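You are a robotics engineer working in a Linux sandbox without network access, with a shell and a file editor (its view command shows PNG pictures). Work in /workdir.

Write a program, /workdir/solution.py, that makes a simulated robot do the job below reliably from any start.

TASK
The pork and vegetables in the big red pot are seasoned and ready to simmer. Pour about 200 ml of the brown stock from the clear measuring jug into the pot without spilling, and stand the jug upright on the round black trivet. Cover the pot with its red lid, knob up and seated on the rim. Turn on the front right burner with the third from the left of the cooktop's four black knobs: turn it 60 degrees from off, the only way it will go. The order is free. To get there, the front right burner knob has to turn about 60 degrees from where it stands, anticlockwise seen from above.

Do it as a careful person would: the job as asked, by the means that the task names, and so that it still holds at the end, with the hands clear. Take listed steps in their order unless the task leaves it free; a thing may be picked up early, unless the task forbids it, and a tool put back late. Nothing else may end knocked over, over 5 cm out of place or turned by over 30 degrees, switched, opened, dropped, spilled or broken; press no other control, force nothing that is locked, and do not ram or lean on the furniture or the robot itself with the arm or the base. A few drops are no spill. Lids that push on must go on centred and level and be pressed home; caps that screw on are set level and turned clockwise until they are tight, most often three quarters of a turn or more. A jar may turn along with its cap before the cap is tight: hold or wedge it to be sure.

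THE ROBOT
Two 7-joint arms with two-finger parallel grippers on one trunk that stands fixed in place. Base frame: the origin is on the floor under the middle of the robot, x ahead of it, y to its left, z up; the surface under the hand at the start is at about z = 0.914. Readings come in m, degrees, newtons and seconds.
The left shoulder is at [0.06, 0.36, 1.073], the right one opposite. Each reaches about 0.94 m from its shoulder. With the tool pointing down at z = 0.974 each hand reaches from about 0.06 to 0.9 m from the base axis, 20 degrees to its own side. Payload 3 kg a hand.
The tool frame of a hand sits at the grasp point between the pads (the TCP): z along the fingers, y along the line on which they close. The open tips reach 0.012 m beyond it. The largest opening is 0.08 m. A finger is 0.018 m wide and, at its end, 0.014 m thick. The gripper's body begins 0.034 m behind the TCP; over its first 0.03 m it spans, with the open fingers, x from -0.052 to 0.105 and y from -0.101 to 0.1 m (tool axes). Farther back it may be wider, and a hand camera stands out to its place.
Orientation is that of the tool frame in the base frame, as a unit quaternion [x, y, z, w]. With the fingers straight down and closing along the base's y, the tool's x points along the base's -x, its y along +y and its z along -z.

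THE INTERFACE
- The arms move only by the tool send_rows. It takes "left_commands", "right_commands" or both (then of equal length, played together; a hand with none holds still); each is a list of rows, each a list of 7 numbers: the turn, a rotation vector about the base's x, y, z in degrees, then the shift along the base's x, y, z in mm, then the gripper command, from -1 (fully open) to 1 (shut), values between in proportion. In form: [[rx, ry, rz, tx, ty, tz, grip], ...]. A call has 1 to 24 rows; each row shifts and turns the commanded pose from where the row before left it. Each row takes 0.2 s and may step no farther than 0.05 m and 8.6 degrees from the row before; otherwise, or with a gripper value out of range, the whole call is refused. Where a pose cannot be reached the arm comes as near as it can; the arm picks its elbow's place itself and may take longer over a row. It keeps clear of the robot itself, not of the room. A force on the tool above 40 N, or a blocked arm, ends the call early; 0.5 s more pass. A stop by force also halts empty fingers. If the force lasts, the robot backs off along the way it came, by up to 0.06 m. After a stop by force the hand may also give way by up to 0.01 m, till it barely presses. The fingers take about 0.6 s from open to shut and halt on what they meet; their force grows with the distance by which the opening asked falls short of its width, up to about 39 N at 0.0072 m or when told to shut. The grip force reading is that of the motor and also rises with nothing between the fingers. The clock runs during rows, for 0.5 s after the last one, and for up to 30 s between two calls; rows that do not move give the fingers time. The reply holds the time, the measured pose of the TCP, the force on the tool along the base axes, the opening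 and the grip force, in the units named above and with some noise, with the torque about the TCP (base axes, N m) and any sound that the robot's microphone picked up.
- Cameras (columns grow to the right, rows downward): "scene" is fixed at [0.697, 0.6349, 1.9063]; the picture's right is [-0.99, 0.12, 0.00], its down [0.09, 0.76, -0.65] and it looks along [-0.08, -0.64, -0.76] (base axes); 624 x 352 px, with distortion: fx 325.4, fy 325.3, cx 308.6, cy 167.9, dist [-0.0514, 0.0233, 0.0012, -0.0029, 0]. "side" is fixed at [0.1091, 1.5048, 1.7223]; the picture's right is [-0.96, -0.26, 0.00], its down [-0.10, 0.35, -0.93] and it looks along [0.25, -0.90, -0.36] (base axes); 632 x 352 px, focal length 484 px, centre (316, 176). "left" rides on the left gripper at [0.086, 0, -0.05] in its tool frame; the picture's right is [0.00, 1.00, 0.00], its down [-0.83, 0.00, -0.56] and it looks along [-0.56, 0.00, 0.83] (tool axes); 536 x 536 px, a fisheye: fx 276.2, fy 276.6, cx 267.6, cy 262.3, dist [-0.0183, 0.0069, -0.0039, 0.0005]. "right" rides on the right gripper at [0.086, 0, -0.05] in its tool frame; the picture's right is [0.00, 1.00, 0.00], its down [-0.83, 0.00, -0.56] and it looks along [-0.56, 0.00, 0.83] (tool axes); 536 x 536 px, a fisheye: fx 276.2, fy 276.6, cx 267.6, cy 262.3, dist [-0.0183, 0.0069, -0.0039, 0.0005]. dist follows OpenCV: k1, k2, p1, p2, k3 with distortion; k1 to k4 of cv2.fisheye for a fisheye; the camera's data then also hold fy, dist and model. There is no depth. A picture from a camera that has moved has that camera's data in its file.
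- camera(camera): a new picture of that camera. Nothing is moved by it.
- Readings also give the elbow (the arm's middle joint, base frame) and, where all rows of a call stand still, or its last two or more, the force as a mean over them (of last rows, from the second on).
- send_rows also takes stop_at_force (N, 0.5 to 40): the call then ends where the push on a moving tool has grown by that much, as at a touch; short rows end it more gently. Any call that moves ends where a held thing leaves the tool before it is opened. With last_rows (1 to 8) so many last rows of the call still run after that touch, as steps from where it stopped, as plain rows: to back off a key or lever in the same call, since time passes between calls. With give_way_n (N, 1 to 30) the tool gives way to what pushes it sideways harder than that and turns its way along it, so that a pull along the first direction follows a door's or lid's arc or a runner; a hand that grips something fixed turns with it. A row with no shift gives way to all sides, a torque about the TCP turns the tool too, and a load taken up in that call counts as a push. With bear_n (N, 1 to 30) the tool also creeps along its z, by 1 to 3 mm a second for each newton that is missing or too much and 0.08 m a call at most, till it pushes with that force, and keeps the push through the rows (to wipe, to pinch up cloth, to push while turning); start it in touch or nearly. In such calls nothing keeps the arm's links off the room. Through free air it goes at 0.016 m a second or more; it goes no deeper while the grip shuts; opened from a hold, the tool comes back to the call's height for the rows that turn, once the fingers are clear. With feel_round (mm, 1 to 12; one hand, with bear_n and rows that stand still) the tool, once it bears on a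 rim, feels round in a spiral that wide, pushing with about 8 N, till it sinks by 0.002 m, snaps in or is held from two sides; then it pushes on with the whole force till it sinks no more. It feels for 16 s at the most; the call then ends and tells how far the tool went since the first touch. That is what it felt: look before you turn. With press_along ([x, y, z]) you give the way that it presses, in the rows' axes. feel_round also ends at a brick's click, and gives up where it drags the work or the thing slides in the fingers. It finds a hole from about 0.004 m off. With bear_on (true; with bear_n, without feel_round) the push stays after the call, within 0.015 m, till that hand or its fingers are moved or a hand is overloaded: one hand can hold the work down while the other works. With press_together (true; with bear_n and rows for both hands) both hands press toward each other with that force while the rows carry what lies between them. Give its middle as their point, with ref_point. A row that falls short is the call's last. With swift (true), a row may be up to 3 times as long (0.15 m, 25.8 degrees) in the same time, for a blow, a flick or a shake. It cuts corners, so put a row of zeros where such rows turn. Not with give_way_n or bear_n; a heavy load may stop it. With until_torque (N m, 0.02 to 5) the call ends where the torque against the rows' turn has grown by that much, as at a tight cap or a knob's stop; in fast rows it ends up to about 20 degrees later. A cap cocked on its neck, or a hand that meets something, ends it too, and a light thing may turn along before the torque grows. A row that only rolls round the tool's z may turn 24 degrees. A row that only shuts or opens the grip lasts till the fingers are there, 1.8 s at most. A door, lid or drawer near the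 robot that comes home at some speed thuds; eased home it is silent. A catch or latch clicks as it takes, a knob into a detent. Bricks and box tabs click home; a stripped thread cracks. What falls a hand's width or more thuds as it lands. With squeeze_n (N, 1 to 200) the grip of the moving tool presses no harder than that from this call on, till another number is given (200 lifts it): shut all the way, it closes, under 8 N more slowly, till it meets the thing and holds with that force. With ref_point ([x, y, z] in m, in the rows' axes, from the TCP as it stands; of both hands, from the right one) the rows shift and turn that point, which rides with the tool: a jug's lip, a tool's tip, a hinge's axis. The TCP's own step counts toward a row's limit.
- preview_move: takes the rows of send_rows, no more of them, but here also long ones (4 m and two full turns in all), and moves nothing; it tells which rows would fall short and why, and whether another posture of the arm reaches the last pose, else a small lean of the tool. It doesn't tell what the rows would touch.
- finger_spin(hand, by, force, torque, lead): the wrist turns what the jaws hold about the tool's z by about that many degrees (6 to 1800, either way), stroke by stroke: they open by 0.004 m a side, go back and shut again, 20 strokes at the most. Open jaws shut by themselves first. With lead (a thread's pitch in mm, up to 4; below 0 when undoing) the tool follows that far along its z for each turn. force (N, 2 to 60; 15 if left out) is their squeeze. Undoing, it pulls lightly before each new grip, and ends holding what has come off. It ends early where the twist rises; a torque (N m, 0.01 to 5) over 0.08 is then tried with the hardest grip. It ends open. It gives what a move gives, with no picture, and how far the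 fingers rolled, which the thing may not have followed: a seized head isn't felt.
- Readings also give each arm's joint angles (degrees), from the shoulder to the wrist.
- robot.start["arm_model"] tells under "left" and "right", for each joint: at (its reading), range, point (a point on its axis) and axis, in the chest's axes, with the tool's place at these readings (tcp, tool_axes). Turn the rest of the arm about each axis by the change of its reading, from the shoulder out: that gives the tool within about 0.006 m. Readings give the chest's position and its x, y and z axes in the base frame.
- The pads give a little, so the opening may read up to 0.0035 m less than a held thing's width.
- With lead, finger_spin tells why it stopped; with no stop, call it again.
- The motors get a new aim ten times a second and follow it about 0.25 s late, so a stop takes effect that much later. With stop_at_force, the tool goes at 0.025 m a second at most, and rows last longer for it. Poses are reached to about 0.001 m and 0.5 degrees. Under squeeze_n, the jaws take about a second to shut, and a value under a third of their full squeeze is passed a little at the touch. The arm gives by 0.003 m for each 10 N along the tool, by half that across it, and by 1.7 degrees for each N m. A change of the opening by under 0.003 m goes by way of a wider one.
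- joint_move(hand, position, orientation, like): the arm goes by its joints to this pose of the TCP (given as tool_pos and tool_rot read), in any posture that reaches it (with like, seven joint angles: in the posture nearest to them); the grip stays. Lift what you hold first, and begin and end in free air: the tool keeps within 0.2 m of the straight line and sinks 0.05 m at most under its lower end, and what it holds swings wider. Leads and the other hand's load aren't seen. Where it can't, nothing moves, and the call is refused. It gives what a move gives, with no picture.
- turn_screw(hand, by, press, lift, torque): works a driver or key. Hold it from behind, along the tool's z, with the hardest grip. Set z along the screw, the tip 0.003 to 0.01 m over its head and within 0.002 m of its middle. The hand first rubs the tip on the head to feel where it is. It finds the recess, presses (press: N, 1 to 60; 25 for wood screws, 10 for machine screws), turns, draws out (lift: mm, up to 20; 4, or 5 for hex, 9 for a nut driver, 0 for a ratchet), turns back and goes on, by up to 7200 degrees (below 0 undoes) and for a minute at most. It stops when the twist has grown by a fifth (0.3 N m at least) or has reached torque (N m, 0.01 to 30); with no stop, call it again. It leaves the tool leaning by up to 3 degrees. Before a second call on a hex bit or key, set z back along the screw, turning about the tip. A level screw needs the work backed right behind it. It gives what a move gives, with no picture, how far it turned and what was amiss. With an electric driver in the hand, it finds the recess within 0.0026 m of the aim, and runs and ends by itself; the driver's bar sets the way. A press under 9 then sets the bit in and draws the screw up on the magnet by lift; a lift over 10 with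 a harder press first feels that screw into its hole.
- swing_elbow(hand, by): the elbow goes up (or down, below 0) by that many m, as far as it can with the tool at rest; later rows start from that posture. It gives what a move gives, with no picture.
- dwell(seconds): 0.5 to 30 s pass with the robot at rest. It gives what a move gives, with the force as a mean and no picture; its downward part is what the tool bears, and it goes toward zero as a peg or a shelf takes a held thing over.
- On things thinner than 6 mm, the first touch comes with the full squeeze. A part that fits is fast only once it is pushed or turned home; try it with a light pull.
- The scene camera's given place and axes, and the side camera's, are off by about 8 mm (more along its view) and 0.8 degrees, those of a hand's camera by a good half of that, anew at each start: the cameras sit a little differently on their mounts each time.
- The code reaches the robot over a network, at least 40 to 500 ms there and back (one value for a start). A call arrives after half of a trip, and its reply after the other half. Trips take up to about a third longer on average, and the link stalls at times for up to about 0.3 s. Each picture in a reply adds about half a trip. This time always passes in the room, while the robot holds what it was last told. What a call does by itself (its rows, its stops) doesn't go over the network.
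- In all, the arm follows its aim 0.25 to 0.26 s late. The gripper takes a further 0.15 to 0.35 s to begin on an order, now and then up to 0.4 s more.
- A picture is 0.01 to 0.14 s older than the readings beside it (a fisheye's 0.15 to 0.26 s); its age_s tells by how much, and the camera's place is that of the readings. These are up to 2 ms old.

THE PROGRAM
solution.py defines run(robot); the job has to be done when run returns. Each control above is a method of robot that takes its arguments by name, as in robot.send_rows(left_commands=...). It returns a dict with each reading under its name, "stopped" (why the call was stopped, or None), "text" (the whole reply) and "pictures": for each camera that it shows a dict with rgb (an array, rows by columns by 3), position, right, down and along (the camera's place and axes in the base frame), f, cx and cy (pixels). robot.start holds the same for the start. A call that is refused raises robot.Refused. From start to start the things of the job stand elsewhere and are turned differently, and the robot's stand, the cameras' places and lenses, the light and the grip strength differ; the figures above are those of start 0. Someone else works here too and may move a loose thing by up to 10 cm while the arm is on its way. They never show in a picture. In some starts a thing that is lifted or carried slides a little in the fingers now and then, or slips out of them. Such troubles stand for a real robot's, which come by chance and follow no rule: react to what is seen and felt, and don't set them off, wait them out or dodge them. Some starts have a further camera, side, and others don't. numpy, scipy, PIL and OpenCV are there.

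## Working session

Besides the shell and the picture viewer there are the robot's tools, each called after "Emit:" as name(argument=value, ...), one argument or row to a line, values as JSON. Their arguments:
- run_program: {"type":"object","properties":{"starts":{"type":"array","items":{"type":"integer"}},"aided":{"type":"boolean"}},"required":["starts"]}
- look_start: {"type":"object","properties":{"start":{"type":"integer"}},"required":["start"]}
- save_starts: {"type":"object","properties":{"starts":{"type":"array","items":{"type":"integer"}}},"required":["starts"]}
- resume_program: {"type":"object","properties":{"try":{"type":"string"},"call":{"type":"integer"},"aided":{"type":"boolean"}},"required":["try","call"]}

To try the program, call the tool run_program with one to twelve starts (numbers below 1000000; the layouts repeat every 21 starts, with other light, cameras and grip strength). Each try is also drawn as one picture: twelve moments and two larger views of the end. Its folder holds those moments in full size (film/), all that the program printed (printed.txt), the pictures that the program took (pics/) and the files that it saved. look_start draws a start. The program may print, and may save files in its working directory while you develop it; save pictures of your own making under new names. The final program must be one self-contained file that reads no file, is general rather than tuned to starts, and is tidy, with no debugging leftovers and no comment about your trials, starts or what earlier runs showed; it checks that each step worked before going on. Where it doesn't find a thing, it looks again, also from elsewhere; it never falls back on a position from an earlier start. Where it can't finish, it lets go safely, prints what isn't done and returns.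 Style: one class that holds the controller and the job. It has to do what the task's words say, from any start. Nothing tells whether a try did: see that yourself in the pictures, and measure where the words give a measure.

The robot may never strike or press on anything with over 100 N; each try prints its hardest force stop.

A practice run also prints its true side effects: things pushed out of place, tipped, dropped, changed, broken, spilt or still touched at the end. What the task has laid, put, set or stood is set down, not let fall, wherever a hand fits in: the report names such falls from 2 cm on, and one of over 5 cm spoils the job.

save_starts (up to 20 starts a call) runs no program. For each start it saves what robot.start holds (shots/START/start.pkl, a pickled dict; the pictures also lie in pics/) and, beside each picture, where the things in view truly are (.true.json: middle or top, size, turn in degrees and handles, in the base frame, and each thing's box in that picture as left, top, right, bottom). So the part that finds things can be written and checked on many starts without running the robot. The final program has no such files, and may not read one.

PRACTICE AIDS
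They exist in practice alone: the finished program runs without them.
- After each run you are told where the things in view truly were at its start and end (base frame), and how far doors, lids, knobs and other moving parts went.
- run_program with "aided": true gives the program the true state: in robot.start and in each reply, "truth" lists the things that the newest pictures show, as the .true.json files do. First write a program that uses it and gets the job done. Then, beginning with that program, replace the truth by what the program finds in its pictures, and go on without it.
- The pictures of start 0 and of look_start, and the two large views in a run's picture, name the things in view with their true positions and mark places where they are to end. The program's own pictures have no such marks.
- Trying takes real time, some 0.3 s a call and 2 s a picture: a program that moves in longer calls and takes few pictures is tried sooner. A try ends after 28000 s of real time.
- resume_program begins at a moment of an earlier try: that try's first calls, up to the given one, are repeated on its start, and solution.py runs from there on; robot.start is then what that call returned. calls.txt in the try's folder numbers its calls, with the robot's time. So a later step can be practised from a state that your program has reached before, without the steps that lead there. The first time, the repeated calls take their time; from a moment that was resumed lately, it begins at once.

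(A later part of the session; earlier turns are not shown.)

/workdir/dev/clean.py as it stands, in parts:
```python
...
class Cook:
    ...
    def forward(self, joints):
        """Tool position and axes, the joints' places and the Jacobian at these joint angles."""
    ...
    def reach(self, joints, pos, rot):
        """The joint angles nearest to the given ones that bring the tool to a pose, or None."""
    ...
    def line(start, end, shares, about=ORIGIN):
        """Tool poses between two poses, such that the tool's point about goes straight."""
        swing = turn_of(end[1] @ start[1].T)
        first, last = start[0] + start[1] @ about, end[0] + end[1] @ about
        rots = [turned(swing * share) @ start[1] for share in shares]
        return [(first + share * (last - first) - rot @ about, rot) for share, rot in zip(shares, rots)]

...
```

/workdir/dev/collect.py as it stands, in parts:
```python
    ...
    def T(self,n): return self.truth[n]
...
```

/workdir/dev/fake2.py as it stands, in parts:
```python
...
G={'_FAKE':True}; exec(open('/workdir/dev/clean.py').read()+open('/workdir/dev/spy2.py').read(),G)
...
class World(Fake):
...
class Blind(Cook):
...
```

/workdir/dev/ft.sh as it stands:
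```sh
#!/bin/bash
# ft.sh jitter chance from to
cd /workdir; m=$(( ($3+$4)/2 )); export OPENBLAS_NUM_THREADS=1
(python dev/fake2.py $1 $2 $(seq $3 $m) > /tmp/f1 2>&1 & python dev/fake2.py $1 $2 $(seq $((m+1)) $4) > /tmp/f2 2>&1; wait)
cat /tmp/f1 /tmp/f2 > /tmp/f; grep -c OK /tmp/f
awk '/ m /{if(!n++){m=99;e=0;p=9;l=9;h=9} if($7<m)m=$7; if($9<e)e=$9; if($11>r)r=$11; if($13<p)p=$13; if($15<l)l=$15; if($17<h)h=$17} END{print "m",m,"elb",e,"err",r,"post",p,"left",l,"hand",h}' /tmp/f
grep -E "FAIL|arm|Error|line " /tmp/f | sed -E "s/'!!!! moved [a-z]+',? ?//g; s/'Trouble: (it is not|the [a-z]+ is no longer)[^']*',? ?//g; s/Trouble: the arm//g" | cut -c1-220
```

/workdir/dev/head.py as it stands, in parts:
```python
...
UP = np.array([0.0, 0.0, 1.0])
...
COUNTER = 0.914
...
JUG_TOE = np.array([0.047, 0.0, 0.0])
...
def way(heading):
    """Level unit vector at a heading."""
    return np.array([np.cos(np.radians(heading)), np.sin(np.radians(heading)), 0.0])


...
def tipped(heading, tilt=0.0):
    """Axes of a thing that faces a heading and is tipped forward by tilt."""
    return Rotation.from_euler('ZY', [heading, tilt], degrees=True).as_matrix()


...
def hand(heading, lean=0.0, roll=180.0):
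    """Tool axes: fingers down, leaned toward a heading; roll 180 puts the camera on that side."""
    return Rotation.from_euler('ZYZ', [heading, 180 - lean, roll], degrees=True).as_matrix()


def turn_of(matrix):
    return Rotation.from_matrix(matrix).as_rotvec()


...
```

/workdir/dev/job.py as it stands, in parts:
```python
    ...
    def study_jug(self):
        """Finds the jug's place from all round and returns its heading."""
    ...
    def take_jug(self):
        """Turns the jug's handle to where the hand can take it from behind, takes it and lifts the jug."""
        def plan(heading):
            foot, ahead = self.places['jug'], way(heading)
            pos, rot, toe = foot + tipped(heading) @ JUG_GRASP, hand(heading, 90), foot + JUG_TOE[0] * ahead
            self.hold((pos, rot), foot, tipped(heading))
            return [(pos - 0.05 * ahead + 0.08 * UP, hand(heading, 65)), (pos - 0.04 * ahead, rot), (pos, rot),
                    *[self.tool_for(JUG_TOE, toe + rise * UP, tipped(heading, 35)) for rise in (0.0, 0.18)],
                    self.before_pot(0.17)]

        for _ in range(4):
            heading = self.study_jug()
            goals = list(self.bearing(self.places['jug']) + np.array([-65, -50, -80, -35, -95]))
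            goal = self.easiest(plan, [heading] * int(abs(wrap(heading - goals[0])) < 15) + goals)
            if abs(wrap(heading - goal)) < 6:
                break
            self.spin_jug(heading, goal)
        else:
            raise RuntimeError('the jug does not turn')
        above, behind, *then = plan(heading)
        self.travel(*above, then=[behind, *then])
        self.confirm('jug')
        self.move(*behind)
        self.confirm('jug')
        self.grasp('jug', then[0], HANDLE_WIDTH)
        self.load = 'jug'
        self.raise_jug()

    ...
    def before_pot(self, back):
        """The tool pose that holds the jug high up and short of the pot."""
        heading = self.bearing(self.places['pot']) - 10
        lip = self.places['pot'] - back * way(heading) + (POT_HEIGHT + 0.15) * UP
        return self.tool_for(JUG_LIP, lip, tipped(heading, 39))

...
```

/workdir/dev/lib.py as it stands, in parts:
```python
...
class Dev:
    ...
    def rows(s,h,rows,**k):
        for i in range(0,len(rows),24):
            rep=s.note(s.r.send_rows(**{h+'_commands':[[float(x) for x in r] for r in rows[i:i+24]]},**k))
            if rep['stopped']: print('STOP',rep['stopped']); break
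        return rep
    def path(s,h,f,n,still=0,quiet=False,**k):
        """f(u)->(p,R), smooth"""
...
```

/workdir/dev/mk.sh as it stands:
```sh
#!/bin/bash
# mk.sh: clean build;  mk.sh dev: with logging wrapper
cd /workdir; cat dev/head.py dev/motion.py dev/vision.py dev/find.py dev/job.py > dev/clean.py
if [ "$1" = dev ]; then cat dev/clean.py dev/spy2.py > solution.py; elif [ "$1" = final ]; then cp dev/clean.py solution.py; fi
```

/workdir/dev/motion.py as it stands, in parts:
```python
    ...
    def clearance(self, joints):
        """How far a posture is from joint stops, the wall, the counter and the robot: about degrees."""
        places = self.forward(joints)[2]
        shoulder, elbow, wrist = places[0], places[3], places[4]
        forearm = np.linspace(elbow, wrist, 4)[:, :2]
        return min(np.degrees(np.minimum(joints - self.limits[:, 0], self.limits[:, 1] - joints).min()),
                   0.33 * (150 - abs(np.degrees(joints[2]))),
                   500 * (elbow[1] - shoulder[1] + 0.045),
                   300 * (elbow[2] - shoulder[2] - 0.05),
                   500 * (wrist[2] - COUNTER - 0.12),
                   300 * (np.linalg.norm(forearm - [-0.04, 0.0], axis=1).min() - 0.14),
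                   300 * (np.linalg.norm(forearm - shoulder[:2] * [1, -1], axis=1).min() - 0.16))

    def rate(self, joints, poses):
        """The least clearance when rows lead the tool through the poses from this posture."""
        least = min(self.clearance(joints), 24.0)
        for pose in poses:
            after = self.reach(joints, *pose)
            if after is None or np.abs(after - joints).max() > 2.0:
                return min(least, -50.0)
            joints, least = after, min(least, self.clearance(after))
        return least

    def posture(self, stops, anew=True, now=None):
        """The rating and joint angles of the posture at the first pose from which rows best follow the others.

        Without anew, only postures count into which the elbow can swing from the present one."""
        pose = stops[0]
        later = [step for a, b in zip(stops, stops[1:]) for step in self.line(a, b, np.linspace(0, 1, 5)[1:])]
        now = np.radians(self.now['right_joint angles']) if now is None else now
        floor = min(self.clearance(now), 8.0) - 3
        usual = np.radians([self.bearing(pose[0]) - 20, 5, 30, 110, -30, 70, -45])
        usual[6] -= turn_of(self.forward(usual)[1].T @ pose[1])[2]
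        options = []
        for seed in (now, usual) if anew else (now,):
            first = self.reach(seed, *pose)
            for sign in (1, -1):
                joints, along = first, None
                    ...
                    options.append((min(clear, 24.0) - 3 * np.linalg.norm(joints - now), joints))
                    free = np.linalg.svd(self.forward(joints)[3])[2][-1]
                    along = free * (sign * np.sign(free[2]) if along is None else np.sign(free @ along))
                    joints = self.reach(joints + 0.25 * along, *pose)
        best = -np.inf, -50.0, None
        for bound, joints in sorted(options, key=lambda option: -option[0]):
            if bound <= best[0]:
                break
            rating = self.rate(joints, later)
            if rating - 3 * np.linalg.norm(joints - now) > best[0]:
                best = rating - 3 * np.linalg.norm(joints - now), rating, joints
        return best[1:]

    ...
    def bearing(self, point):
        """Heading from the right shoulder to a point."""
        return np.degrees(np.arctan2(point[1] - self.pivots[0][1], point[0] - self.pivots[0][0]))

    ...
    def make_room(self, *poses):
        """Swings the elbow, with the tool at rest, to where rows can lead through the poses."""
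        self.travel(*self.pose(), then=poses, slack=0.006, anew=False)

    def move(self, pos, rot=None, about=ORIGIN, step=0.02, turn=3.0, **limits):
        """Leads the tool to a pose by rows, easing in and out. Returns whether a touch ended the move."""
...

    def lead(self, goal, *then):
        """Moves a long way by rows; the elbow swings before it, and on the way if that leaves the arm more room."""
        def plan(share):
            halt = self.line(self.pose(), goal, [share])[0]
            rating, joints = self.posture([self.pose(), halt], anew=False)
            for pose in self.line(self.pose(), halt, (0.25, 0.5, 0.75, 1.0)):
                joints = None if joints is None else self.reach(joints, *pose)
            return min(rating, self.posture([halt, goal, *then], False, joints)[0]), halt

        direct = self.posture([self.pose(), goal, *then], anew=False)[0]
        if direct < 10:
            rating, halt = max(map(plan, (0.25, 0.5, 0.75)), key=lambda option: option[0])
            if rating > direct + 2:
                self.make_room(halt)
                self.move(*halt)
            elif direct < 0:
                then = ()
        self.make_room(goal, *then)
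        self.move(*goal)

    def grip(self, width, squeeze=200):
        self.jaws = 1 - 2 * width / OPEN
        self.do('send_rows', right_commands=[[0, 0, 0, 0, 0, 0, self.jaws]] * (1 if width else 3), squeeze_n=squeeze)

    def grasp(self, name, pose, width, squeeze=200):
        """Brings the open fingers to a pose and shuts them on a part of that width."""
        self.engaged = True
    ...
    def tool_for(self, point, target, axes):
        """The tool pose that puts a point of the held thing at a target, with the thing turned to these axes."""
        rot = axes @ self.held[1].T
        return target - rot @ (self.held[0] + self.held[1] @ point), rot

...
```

```bash
cd /workdir; cat > /tmp/g.py <<'E'
import sys,re,glob; sys.path.insert(0,'dev'); sys.argv=['x']
from fake2 import *
w=World(0,0,0,0); c=Blind(G['_Spy'](w))
for f in sorted(glob.glob('runs/013_*/log.txt')):
    Q=[(l.split()[2],np.radians([int(x) for x in re.search(r'q \[([^\]]*)\]',l).group(1).split()])) for l in open(f) if ' q [' in l]
    for (k0,a),(k,b) in zip(Q,Q[1:]):
        if k=='send' and abs(b[2]-a[2])+abs(b[0]-a[0])>0.5 and min(abs(a[1]),abs(b[1]))<0.35:
            A,B=c.forward(a)[:2],c.forward(b)[:2]; out=[]
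            for n in (4,30):
                q=a
                for p in c.line(A,B,np.linspace(0,1,n+1)[1:],np.array([0.127,0,0.133])*[-1,1,1]*(abs(A[0][2]-1.041)<0.01 and B[0][2]>1.07)): q=c.reach(q,*p)
                out.append(np.degrees(q[:3]).round())
            print(f[14:17],np.degrees(a[:3]).round(),'real',np.degrees(b[:3]).round(),'coarse',out[0],'fine',out[1])
E
python /tmp/g.py | head -50
```

```text
104 [  2. -23.  32.] real [-13. -19.  57.] coarse [-11. -18.  55.] fine [-11. -18.  55.]
110 [-5. -9. 42.] real [  3. -25.   0.] coarse [  2. -25.   1.] fine [  3. -25.  -0.]
115 [28.  0. 25.] real [ 21. -26. -15.] coarse [ 18. -26. -13.] fine [ 21. -26. -15.]
116 [26.  0. 18.] real [ 19. -17. -14.] coarse [ 17. -17. -13.] fine [ 19. -17. -14.]
118 [-5.  8. 81.] real [25. 29. 57.] coarse [24. 30. 58.] fine [24. 30. 58.]
118 [20. 28. 57.] real [-15.   7.  71.] coarse [-16.   7.  72.] fine [-14.   7.  70.]
118 [-13. -12.  62.] real [  0. -34.   0.] coarse [ -1. -34.   0.] fine [  1. -34.  -1.]
118 [ 20.  17. -16.] real [ 0. 15.  3.] coarse [-0. 15.  3.] fine [-0. 15.  3.]
120 [23.  1. 18.] real [ 18. -17. -10.] coarse [ 16. -17.  -8.] fine [ 18. -17. -10.]
```

```bash
cd /workdir/dev; python - <<'E'
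s=open('motion.py').read()
s=s.replace("0.33 * (150 - abs(np.degrees(joints[2]))),","0.27 * (150 - abs(np.degrees(joints[2]))),")
a=s[s.index("    def rate("):s.index("    def posture(")]
s=s.replace(a,'''    def follow(self, joints, stops):
        """The least clearance, and the last posture, when rows lead the tool from this posture through the poses."""
        least = min(self.clearance(joints), 24.0)
        for a, b in zip(stops, stops[1:]):
            count = 1 + int(max(np.linalg.norm(b[0] - a[0]) / 0.025, np.linalg.norm(turn_of(b[1] @ a[1].T)) / 0.1))
            for pose in self.line(a, b, np.arange(1, count + 1) / count):
                after = self.reach(joints, *pose)
                if after is None or np.abs(after - joints).max() > 1.0 or least < -20:
                    return -50.0, joints
                joints, least = after, min(least, self.clearance(after))
        return least, joints

''')
s=s.replace("""        later = [step for a, b in zip(stops, stops[1:]) for step in self.line(a, b, np.linspace(0, 1, 5)[1:])]
""","")
s=s.replace("rating = self.rate(joints, later)","rating = self.follow(joints, stops)[0]")
a=s[s.index("    def lead("):s.index("    def grip(")]
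s=s.replace(a,'''    def lead(self, goal, *then):
        """Moves a long way by rows. The elbow swings before it, and also at a halt if that leaves more room."""
        def rate(halt):
            rating, joints = self.posture([here, halt], anew=False)
            if rating < direct:
                return rating
            return min(rating, self.posture([halt, goal, *then], False, self.follow(joints, [here, halt])[1])[0])

        here = self.pose()
        direct = self.posture([here, goal, *then], anew=False)[0]
        if direct < 6:
            halts = self.line(here, goal, (0.33, 0.67))
            if self.load and direct < 0:
                outward = 0.08 * way(self.bearing(here[0]))
                halts += [(np.r_[here[0][:2], max(here[0][2], goal[0][2])] + sign * outward, here[1])
                          for sign in (1, -1) if here[0][2] > COUNTER + 0.24]
            ratings = [rate(halt) for halt in halts]
            if max(ratings) > max(direct + 2, -2):
                self.make_room(halts[np.argmax(ratings)])
                self.move(*halts[np.argmax(ratings)])
            elif direct < 0:
                then = ()
        self.make_room(goal, *then)
        self.move(*goal)

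''')
open('motion.py','w').write(s)
s=open('job.py').read()
a=s[s.index("            return [(pos - 0.05 * ahead"):s.index("        for _ in range(4):\n            heading = self.study_jug()")]
s=s.replace(a,"""            lift = [self.tool_for(JUG_TOE, toe + rise * UP, tipped(heading, tilt))
                    for rise, tilt in ((0.0, 17), (0.0, 33), (0.18, 39))]
            return [(pos - 0.05 * ahead + 0.08 * UP, hand(heading, 65)), (pos - 0.04 * ahead, rot), (pos, rot),
                    *lift, self.before_pot(0.17)]

""")
open('job.py','w').write(s)
E
./mk.sh; cd ..; time dev/ft.sh 0 0 0 20; cut -d' ' -f5 /tmp/f | tr '\n' ' '
```

```text
21
m 13.1 elb -0.386 err 0.0002 post 0.12 left 0.206 hand 0.0306
cpu7 cpu12 cpu9 cpu13 cpu7 cpu7 cpu18 cpu19 cpu8 cpu9 cpu6 cpu7 cpu14 cpu7 cpu8 cpu7 cpu8 cpu19 cpu11 cpu6 cpu11 
real	1m56.023s
user	3m31.315s
sys	0m0.230s
```

```bash
cd /workdir; time dev/ft.sh 0.1 0.05 21 90
```

```text
69
m 6.86 elb -0.417 err 0.0139 post 0.0803 left 0.147 hand 0.0306
25 FAIL t244 c154 cpu34 m 15.1 elb -0.36 err 0.0139 post 0.234 left 0.344 hand 0.0742 [' has no room at [0.57 0.32 1.16].', ' has no room at [0.58 0.32 1.18].', ' has no room at [0.58 0.32 1.2 ].', ' has no room at [0.58
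real	7m33.418s
user	14m8.909s
sys	0m0.387s
```

```bash
cd /workdir; dev/mk.sh dev; python -c "import solution"
```

```text
(no output)
```

Emit:
run_program(
  starts=[210,218,206,214],
  aided=false,
)

```text
start 210: the program ran to its end; ended at 323 s after 209 calls; force stops 0; side effects: none; picture: runs/014_start210/film.png
truly, at the start (base frame, m): stock jug middle [0.557, -0.123, 0.986], turned 163.0 degrees; cast iron pot middle [0.9, -0.4, 0.999], turned -97.0 degrees; trivet middle [0.524, 0.237, 0.923], turned 30.0 degrees; pot lid middle [0.54, -0.371, 0.948], turned -90.0 degrees; red pot rim top [0.9, -0.4, 1.054], turned -90.0 degrees; front right burner knob middle [0.719, -0.278, 0.925], turned to 0.0 degrees (shut 0.0, open 150.0)
truly, at the end (base frame, m): stock jug middle [0.499, 0.232, 1.004], turned -168.0 degrees; cast iron pot middle [0.9, -0.4, 0.999], turned -97.0 degrees; trivet middle [0.524, 0.237, 0.923], turned 30.0 degrees; pot lid middle [0.901, -0.4, 1.084], turned -48.0 degrees; red pot rim top [0.9, -0.4, 1.054], turned -90.0 degrees; front right burner knob middle [0.719, -0.278, 0.925], turned to 59.7 degrees (shut 0.0, open 150.0); rear right burner knob middle [0.719, -0.378, 0.925], turned to 0.0 degrees (shut 0.0, open 150.0); front left burner knob middle [0.719, 0.007, 0.925], turned to 0.0 degrees (shut 0.0, open 150.0)
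truly, parts that move: front right burner knob turns from 0 (shut) to 150 (open) degrees: 0 at the start, 0 to 59.7 on the way, 59.7 at the end; rear right burner knob turns from 0 (shut) to 150 (open) degrees: 0 at the start, 0 to 0 on the way, 0 at the end; front left burner knob turns from 0 (shut) to 150 (open) degrees: 0 at the start, 0 to 0 on the way, 0 at the end; rear left burner knob turns from 0 (shut) to 150 (open) degrees: 0 at the start, 0 to 0 on the way, 0 at the end; oven mode dial turns from 0 (shut) to 270 (open) degrees: 0 at the start, 0 to 0 on the way, 0 at the end; oven temperature dial turns from 0 (shut) to 260 (open) degrees: 0 at the start, 0 to 0 on the way, 0 at the end; pepper mill crank turns from 0 (shut) to 360 (open) degrees: 0 at the start, 0 to 0 on the way, 0 at the end; top drawer slides from 0 (shut) to 475 (open) mm: 0 at the start, 0 to 0 on the way, 0 at the end
Poured 208 ml.
The job is done.

start 218: the program ran to its end; ended at 317 s after 215 calls; force stops 0; side effects: none; picture: runs/014_start218/film.png
truly, at the start (base frame, m): stock jug middle [0.478, -0.058, 0.986], turned 4.0 degrees; cast iron pot middle [0.9, -0.4, 0.999], turned -98.0 degrees; trivet middle [0.516, 0.214, 0.923], turned 112.0 degrees; pot lid middle [0.534, -0.445, 0.948], turned 162.0 degrees; red pot rim top [0.9, -0.4, 1.054], turned -90.0 degrees; front right burner knob middle [0.719, -0.278, 0.925], turned to 0.0 degrees (shut 0.0, open 150.0); rear right burner knob middle [0.719, -0.378, 0.925], turned to 0.0 degrees (shut 0.0, open 150.0); front left burner knob middle [0.719, 0.007, 0.925], turned to 0.0 degrees (shut 0.0, open 150.0)
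truly, at the end (base frame, m): stock jug middle [0.497, 0.21, 1.004], turned -169.0 degrees; cast iron pot middle [0.9, -0.4, 0.999], turned -98.0 degrees; trivet middle [0.516, 0.214, 0.923], turned 112.0 degrees; pot lid middle [0.9, -0.4, 1.084], turned -149.0 degrees; red pot rim top [0.9, -0.4, 1.054], turned -90.0 degrees; front right burner knob middle [0.719, -0.278, 0.925], turned to 59.4 degrees (shut 0.0, open 150.0); rear right burner knob middle [0.719, -0.378, 0.925], turned to 0.0 degrees (shut 0.0, open 150.0); front left burner knob middle [0.719, 0.007, 0.925], turned to 0.0 degrees (shut 0.0, open 150.0)
truly, parts that move: front right burner knob turns from 0 (shut) to 150 (open) degrees: 0 at the start, 0 to 59.4 on the way, 59.4 at the end; rear right burner knob turns from 0 (shut) to 150 (open) degrees: 0 at the start, 0 to 0 on the way, 0 at the end; front left burner knob turns from 0 (shut) to 150 (open) degrees: 0 at the start, 0 to 0 on the way, 0 at the end; rear left burner knob turns from 0 (shut) to 150 (open) degrees: 0 at the start, 0 to 0 on the way, 0 at the end; oven mode dial turns from 0 (shut) to 270 (open) degrees: 0 at the start, 0 to 0 on the way, 0 at the end; oven temperature dial turns from 0 (shut) to 260 (open) degrees: 0 at the start, 0 to 0 on the way, 0 at the end; pepper mill crank turns from 0 (shut) to 360 (open) degrees: 0 at the start, 0 to 0 on the way, 0 at the end; top drawer slides from 0 (shut) to 475 (open) mm: 0 at the start, 0 to 0 on the way, 0 at the end
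Poured 212 ml.
The job is done.

start 206: the program ran to its end; ended at 416 s after 265 calls; force stops 0; side effects: none; picture: runs/014_start206/film.png
truly, at the start (base frame, m): stock jug middle [0.452, -0.081, 0.986], turned -4.0 degrees; cast iron pot middle [0.85, -0.35, 0.999], turned -98.0 degrees; trivet middle [0.522, 0.207, 0.923], turned 170.0 degrees; pot lid middle [0.468, -0.326, 0.948], turned 86.0 degrees; red pot rim top [0.85, -0.35, 1.054], turned -90.0 degrees; front right burner knob middle [0.669, -0.228, 0.925], turned to 0.0 degrees (shut 0.0, open 150.0)
truly, at the end (base frame, m): stock jug middle [0.499, 0.203, 1.004], turned -170.0 degrees; cast iron pot middle [0.85, -0.35, 0.999], turned -98.0 degrees; trivet middle [0.522, 0.207, 0.923], turned 170.0 degrees; pot lid middle [0.851, -0.351, 1.084], turned 124.0 degrees; red pot rim top [0.85, -0.35, 1.054], turned -90.0 degrees; front right burner knob middle [0.669, -0.228, 0.925], turned to 59.8 degrees (shut 0.0, open 150.0); rear right burner knob middle [0.669, -0.328, 0.925], turned to 0.0 degrees (shut 0.0, open 150.0); wooden spatula middle [0.789, -0.152, 0.923], turned 3.0 degrees; saucepan lid middle [0.815, 0.036, 1.059], turned 45.0 degrees; front left burner knob middle [0.669, 0.057, 0.925], turned to 0.0 degrees (shut 0.0, open 150.0)
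truly, parts that move: front right burner knob turns from 0 (shut) to 150 (open) degrees: 0 at the start, 0 to 59.8 on the way, 59.8 at the end; rear right burner knob turns from 0 (shut) to 150 (open) degrees: 0 at the start, 0 to 0 on the way, 0 at the end; front left burner knob turns from 0 (shut) to 150 (open) degrees: 0 at the start, 0 to 0 on the way, 0 at the end; rear left burner knob turns from 0 (shut) to 150 (open) degrees: 0 at the start, 0 to 0 on the way, 0 at the end; oven mode dial turns from 0 (shut) to 270 (open) degrees: 0 at the start, 0 to 0 on the way, 0 at the end; oven temperature dial turns from 0 (shut) to 260 (open) degrees: 0 at the start, 0 to 0 on the way, 0 at the end; pepper mill crank turns from 0 (shut) to 360 (open) degrees: 0 at the start, 0 to 0 on the way, 0 at the end; top drawer slides from 0 (shut) to 475 (open) mm: 0 at the start, 0 to 0 on the way, 0 at the end
Poured 206 ml.
The job is done.

start 214: the program ran to its end; ended at 372 s after 199 calls; force stops 0; side effects: none; picture: runs/014_start214/film.png
truly, at the start (base frame, m): stock jug middle [0.525, -0.054, 0.986], turned 32.0 degrees; cast iron pot middle [0.95, -0.35, 0.999], turned -98.0 degrees; trivet middle [0.586, 0.322, 0.923], turned -140.0 degrees; pot lid middle [0.57, -0.39, 0.948], turned 3.0 degrees; red pot rim top [0.95, -0.35, 1.054], turned -90.0 degrees; front right burner knob middle [0.769, -0.228, 0.925], turned to 0.0 degrees (shut 0.0, open 150.0)
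truly, at the end (base frame, m): stock jug middle [0.571, 0.318, 1.004], turned -167.0 degrees; cast iron pot middle [0.95, -0.35, 0.999], turned -98.0 degrees; trivet middle [0.586, 0.322, 0.923], turned -140.0 degrees; pot lid middle [0.95, -0.35, 1.084], turned 50.0 degrees; red pot rim top [0.95, -0.35, 1.054], turned -90.0 degrees; front right burner knob middle [0.769, -0.228, 0.925], turned to 60.4 degrees (shut 0.0, open 150.0); rear right burner knob middle [0.769, -0.328, 0.925], turned to 0.0 degrees (shut 0.0, open 150.0)
truly, parts that move: front right burner knob turns from 0 (shut) to 150 (open) degrees: 0 at the start, 0 to 60.4 on the way, 60.4 at the end; rear right burner knob turns from 0 (shut) to 150 (open) degrees: 0 at the start, 0 to 0 on the way, 0 at the end; front left burner knob turns from 0 (shut) to 150 (open) degrees: 0 at the start, 0 to 0 on the way, 0 at the end; oven mode dial turns from 0 (shut) to 270 (open) degrees: 0 at the start, 0 to 0 on the way, 0 at the end; rear left burner knob turns from 0 (shut) to 150 (open) degrees: 0 at the start, 0 to 0 on the way, 0 at the end; oven temperature dial turns from 0 (shut) to 260 (open) degrees: 0 at the start, 0 to 0 on the way, 0 at the end; pepper mill crank turns from 0 (shut) to 360 (open) degrees: 0 at the start, 0 to 0 on the way, 0 at the end; top drawer slides from 0 (shut) to 475 (open) mm: 0 at the start, 0 to 0 on the way, 0 at the end
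Poured 189 ml.
The job is done.
```

View /workdir/runs/014_start206/film.png

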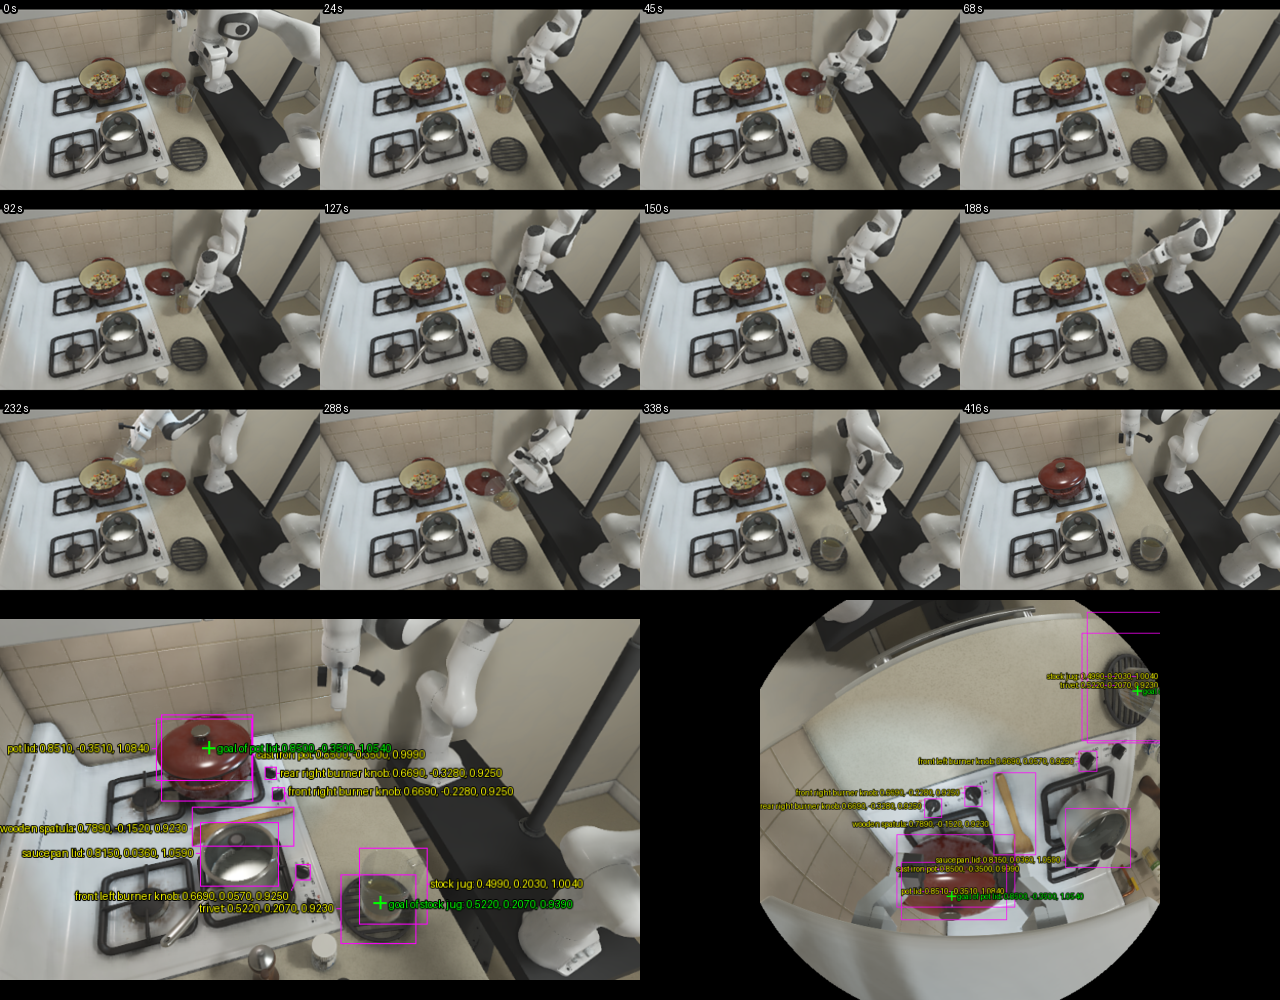

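```bash
cd /workdir; cat > dev/digest.py <<'E'
import sys,re,glob
for d in sys.argv[1:]:
    L=open(d+'/log.txt').read().split('\n'); calls=[l for l in L if re.match(r'#\d+ +\d',l)]
    dur=sorted((float(re.search(r'\+(\d+)',l).group(1)),l.split()[0]) for l in calls)
    print('==',d.split('start')[-1],'real',re.search(r'(\d+)\+',calls[-1]).group(1),'longest',dur[-2:],'grip',max(float(re.search(r' g ([\d.-]+)',l).group(1)) for l in calls),'BAD' if any('BAD' in l for l in calls) else '')
    W=[eval(l.split('[]')[1]) for l in L if '== weigh' in l]; print('  weigh',' '.join('%.2f(%.0f)'%(w,52+m/w/0.0016) for w,m in W if w>1))
    print('  cand',' '.join('%.2f'%eval(l.split('[]')[1])[0][0] for l in L if '== candidates' in l),' lead',[eval(l.split('[]')[1])[1] for l in L if '== jug_heading' in l],'cal',[l.split('[]')[1].split()[0] for l in L if '== calibrate' in l])
    print('  agree',' '.join(l.split()[2][:3]+l.split()[-1][1:] for l in L if '== fit' in l))
    F=[l for l in L if '== fit' in l][-2:]; print('  ',' '.join(x[9:] for x in F),'knob',[l.split('[]')[1].strip() for l in L if '== knob_h' in l])
    for l in L:
        if any(k in l for k in('Trouble','REFUSED','SOUND','TEXT','CRASH')): print('  !',l[:160])
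E
python dev/digest.py runs/014_*
```

```text
== 206 real 3688 longest [(162.0, '#147'), (185.0, '#146')] grip 25.7 
  weigh 6.00(40) 6.03(50) 5.12(60) 4.99(54) 4.34(64) 4.20(53) 4.30(60) 4.00(54) 4.03(34) 4.04(34) 16.53(51)
  cand 0.77 0.72 0.75 0.80 0.75 0.95 0.94 0.95 0.94 0.76 0.52 0.61 0.62 0.86 0.33 0.83 0.81  lead [13.707, 8.662, 6.589, 9.853] cal ['260', '1462']
  agree stu.91 con.00 stu.93 con.00 stu.91 con.66 stu.93 con.82 con.50 con.88 con.60 con.96 cov.96 con.68 cov.91
    confirm [0.8497, -0.3502, 0.914] tilt [ 0. -0.] agree 0.68  cover_pot [0.8503, -0.3512, 1.0504] tilt [0.  0.3] agree 0.91 knob ['134.692', '-164.841']
== 210 real 4005 longest [(208.0, '#89'), (221.0, '#91')] grip 25.5 
  weigh 6.03(39) 6.02(50) 5.26(59) 4.68(54) 4.63(61) 4.21(55) 4.11(64) 3.97(54) 4.06(33) 4.03(34) 16.59(51)
  cand 0.72 0.78 0.73 0.72 0.64 0.94 0.93 0.73 0.64 0.84 0.72 0.90 0.32 0.84 0.83  lead [7.649, 9.945] cal ['327', '1286']
  agree stu.85 con.75 stu.85 con.78 con.64 con.84 con.65 con.91 cov.94 con.69 cov.93
    confirm [0.8997, -0.3993, 0.914] tilt [ 0. -0.] agree 0.69  cover_pot [0.9005, -0.3998, 1.0494] tilt [0.1 0.2] agree 0.93 knob ['134.834', '-164.65']
== 214 real 3606 longest [(212.0, '#91'), (259.0, '#90')] grip 32.7 
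  weigh 5.97(36) 5.95(51) 4.67(61) 4.40(56) 3.97(62) 4.09(54) 4.03(34) 4.01(35) 16.78(52)
  cand 0.69 0.73 0.69 0.79 0.71 0.94 0.96 0.76 0.71 0.72 0.81 0.86 0.33 0.84 0.81  lead [14.631, 7.702] cal ['517', '2647']
  agree stu.89 con.99 stu.89 con.84 con.60 con.92 con.72 con.92 cov.91 con.68 cov.92
    confirm [0.9506, -0.3495, 0.914] tilt [ 0. -0.] agree 0.68  cover_pot [0.9496, -0.3503, 1.05] tilt [0.1 0.2] agree 0.92 knob ['135.632', '-163.877']
== 218 real 3596 longest [(172.0, '#93'), (195.0, '#92')] grip 25.7 
  weigh 6.06(41) 6.01(51) 5.35(61) 5.07(54) 4.62(59) 4.50(51) 4.03(63) 3.94(52) 3.94(35) 4.01(38) 16.72(53)
  cand 0.81 0.66 0.77 0.73 0.56 0.95 0.94 0.73 0.68 0.80 0.79 0.86 0.32 0.85 0.82  lead [12.791, 7.126] cal ['440', '2396']
  agree stu.85 con.00 stu.81 con.83 con.47 con.89 con.73 con.97 cov.95 con.70 cov.92
    confirm [0.8992, -0.4003, 0.914] tilt [0. 0.] agree 0.70  cover_pot [0.8994, -0.4003, 1.0497] tilt [-0.   0.3] agree 0.92 knob ['134.506', '-165.221']
```

```bash
cd /workdir; grep -E "jug_heading|fit study|>> spin" runs/014_start206/log.txt | cut -c1-100; grep -A16 ">> set_down_jug" runs/014_start210/log.txt | cut -c1-175; grep -E "fit confirm" runs/014_start210/log.txt | sed -n 5p; python - <<'E'
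import re
for n in (210,214):
    ph='';T={}
    for l in open(f'runs/014_start{n}/log.txt'):
        if l.startswith('>>') and l.split()[1] not in('seek','confirm'): ph=l.split()[1]+str(len(T))
        m=re.match(r'#\d+ +[\d.]+ +\d+\+(\d+)',l)
        if m: T[ph]=T.get(ph,0)+int(m.group(1))
    print(T)
E
grep -E "^#(8[6-9]|9[0-9]|10[0-4]) " runs/014_start214/log.txt | cut -c1-135
```

```text
   == fit study_jug [0.437, -0.0803, 0.914] tilt [-0.  0.] agree 0.91
   == jug_heading [] [176.0, 13.707] 
>> spin_jug []
   == fit study_jug [0.4357, -0.0778, 0.914] tilt [-0.  0.] agree 0.93
   == jug_heading [] [-57.0, 8.662] 
>> spin_jug []
   == fit study_jug [0.436, -0.0797, 0.914] tilt [-0.  0.] agree 0.91
   == jug_heading [] [-42.0, 6.589] 
>> spin_jug []
   == fit study_jug [0.4345, -0.0796, 0.914] tilt [-0.  0.] agree 0.93
   == jug_heading [] [-58.0, 9.853] 
>> set_down_jug []
#149 223.5 3313+9 send 0.5190 0.2362 1.1436 F [0.2, 0.8, -3.9] M [-0.03, 0.12, -0.03] mF  g 24.9 w 0.022 q [ 17  27  50  96 -90  54 -83] elb -0.247   
#150 226.3 3322+11 send 0.5190 0.2365 1.1096 F [-0.8, -0.1, -4.1] M [-0.06, 0.14, 0.03] mF  g 24.9 w 0.022 q [ 17  30  50  97 -95  54 -79] elb -0.240  stopped in row 10 (right
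#151 229.2 3333+12 send 0.4760 0.2280 1.0920 F [0.0, 0.6, -3.9] M [-0.07, 0.23, -0.02] mF  g 25.2 w 0.022 q [  22   25   47  108 -111   62  -60] elb -0.234   
#152 232.0 3345+15 send 0.4385 0.2190 1.0703 F [0.6, -0.6, -3.2] M [-0.07, 0.21, 0.04] mF  g 25.0 w 0.022 q [  29   25   44  116 -124   78  -46] elb -0.218   
#153 234.2 3360+8 send 0.4381 0.2190 1.0695 F [-0.6, 0.3, -0.6] M [0.04, -0.09, 0.0] mF [-0.41, -0.14, -0.92] g 25.3 w 0.022 q [  30   25   43  116 -125   79  -46] elb -0.217 
#154 235.5 3368+43 send 0.4388 0.2194 1.0693 F [0.4, 0.4, -0.3] M [0.02, -0.01, -0.01] mF [-0.1, 0.07, -0.28] g 0.1 w 0.0495 q [  30   25   43  116 -125   79  -46] elb -0.218 
#155 237.6 3411+121 send 0.3946 0.2091 1.0682 F [-0.1, 0.1, 0.0] M [-0.01, -0.02, 0.02] mF  g 0.1 w 0.0495 q [  31   22   45  121 -121   82  -45] elb -0.222   
#156 239.1 3532+41 send 0.3935 0.2100 1.1347 F [0.1, 0.0, 0.2] M [0.01, 0.0, 0.03] mF  g 0.1 w 0.0495 q [  29   14   47  120 -115   75  -50] elb -0.246   
>> seek ['jug']
#157 240.5 3574+3 send 0.3934 0.2099 1.1349 F [-0.4, 0.1, -0.3] M [0.0, 0.0, -0.02] mF [0.14, -0.16, -0.1] g 0.1 w 0.08 q [  29   14   47  120 -115   75  -50] elb -0.246   
#158 242.9 3577+6 join 0.4626 0.2352 1.1833 F [0.1, 0.5, -0.5] M [0.04, 0.01, -0.04] mF  g 0.1 w 0.08 q [  19   36   62   73  -52   83 -104] elb -0.221   
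#159 244.1 3583+6 dwel 0.4625 0.2353 1.1834 F [0.0, 0.3, 0.7] M [0.01, 0.02, -0.01] mF [0.15, -0.16, -0.14] g 0.0 w 0.08 q [  19   36   62   73  -52   83 -104] elb -0.221   
    snap_20_view
   == candidates [] [[0.84, [0.5125, 0.2355, 0.932]], [0.07, [0.4948, 0.2241, 0.932]], [0.064, [0.5486, 0.2578, 0.932]]] 
   == candidates [] [[0.719, [0.5238, 0.2378, 0.914]], [0.039, [0.5436, 0.2234, 0.914]], [0.024, [0.5325, 0.2007, 0.914]]] 
>> cover_pot [0]
   == fit confirm [0.5239, 0.2379, 0.914] tilt [0. 0.] agree 0.65
{'survey0': 40, 'study_jug1': 40, 'spin_jug2': 49, 'study_jug3': 69, 'raise_jug4': 91, 'feel_jug5': 162, 'feel_jug6': 2632, 'stand_jug7': 33, 'feel_jug8': 70, 'feel_jug9': 50, 'set_down_jug10': 275, 'take_lid11': 105, 'set_down_lid12': 176, 'turn_on_burner13': 100, 'free_hand14': 10}
{'survey0': 45, 'study_jug1': 49, 'spin_jug2': 86, 'study_jug3': 76, 'raise_jug4': 117, 'feel_jug5': 162, 'feel_jug6': 2155, 'stand_jug7': 36, 'feel_jug8': 61, 'feel_jug9': 51, 'set_down_jug10': 92, 'take_lid11': 116, 'set_down_lid12': 300, 'turn_on_burner13': 128, 'free_hand14': 15}
#86 157.1  715+11 dwel 0.7717 -0.3214 1.2320 F [-0.1, 0.4, -5.3] M [0.0, -0.02, 0.01] mF [0.09, 0.01, -6.03] g 32.4 w 0.0219 q [   2   
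#87 158.8  726+7 dwel 0.7717 -0.3214 1.2320 F [0.2, 0.1, -6.2] M [0.04, 0.04, 0.0] mF [0.01, -0.02, -5.83] g 31.6 w 0.0219 q [   2    8
#88 160.6  733+7 dwel 0.7717 -0.3213 1.2320 F [0.4, -1.3, -6.1] M [-0.03, 0.02, -0.02] mF [-0.31, -0.07, -5.93] g 31.6 w 0.0219 q [   2
#89 162.7  740+156 send 0.7910 -0.3238 1.2368 F [-0.3, -0.3, -5.4] M [-0.03, -0.07, 0.0] mF  g 32.2 w 0.0219 q [   2   16    3   82   -
#90 164.4  896+259 dwel 0.7912 -0.3239 1.2373 F [-0.5, -0.6, -4.3] M [0.0, -0.08, 0.0] mF [0.14, 0.17, -4.91] g 31.9 w 0.0219 q [   2  
#91 166.1 1155+212 dwel 0.7912 -0.3239 1.2373 F [-1.0, 0.4, -4.6] M [0.0, -0.05, 0.0] mF [0.0, 0.12, -4.43] g 32.2 w 0.0219 q [   2   1
#92 167.6 1367+176 send 0.7764 -0.3226 1.2362 F [-0.8, -0.6, -3.6] M [0.02, -0.02, -0.02] mF  g 31.6 w 0.0219 q [   2   10    2   94  -
#93 169.3 1543+142 dwel 0.7766 -0.3226 1.2359 F [-0.3, -0.5, -3.9] M [-0.03, -0.04, -0.01] mF [-0.26, -0.06, -4.33] g 32.1 w 0.0219 q [
#94 171.1 1686+140 dwel 0.7766 -0.3226 1.2359 F [0.0, -0.9, -5.2] M [-0.02, -0.03, 0.01] mF [-0.17, -0.04, -4.39] g 32.1 w 0.0219 q [  
#95 172.8 1825+113 dwel 0.7766 -0.3226 1.2359 F [0.5, 0.8, -4.2] M [0.01, -0.02, -0.01] mF [-0.04, 0.04, -4.59] g 32.6 w 0.0219 q [   2
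#96 174.5 1938+9 dwel 0.7766 -0.3226 1.2359 F [-0.2, -0.3, -4.6] M [0.0, 0.0, 0.02] mF [0.2, 0.0, -4.31] g 32.0 w 0.0219 q [   2   10  
#97 176.2 1947+14 dwel 0.7766 -0.3226 1.2359 F [0.1, -0.4, -5.9] M [-0.02, 0.0, -0.03] mF [-0.16, 0.08, -4.08] g 31.7 w 0.0219 q [   2 
#98 177.9 1961+8 dwel 0.7766 -0.3226 1.2359 F [-0.6, -0.3, -4.1] M [-0.03, -0.04, 0.01] mF [0.04, 0.25, -4.53] g 32.2 w 0.0219 q [   2 
#99 179.6 1969+9 dwel 0.7766 -0.3227 1.2359 F [0.6, -0.3, -4.7] M [0.0, -0.02, 0.01] mF [-0.16, -0.17, -4.4] g 32.4 w 0.0219 q [   2   
#100 181.3 1978+8 dwel 0.7766 -0.3227 1.2359 F [-0.7, 1.2, -4.3] M [-0.01, -0.05, -0.01] mF [-0.09, -0.01, -4.58] g 32.1 w 0.0219 q [  
#101 183.3 1986+129 send 0.7951 -0.3233 1.2346 F [0.5, -0.7, -5.5] M [0.0, -0.03, 0.01] mF  g 32.0 w 0.0219 q [   2   18    3   80   -8
#102 185.1 2116+155 dwel 0.7951 -0.3234 1.2343 F [0.6, 0.7, -4.8] M [-0.01, -0.06, 0.0] mF [0.04, 0.12, -4.1] g 31.6 w 0.0219 q [   2  
#103 186.8 2271+138 dwel 0.7951 -0.3234 1.2343 F [-0.3, 0.2, -4.1] M [0.01, -0.07, 0.02] mF [0.07, 0.11, -3.84] g 31.6 w 0.0219 q [   2
#104 188.3 2410+121 send 0.7751 -0.3214 1.2365 F [-0.5, -0.2, -4.6] M [0.01, -0.08, 0.05] mF  g 32.1 w 0.0219 q [   2   10    2   94  -
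```

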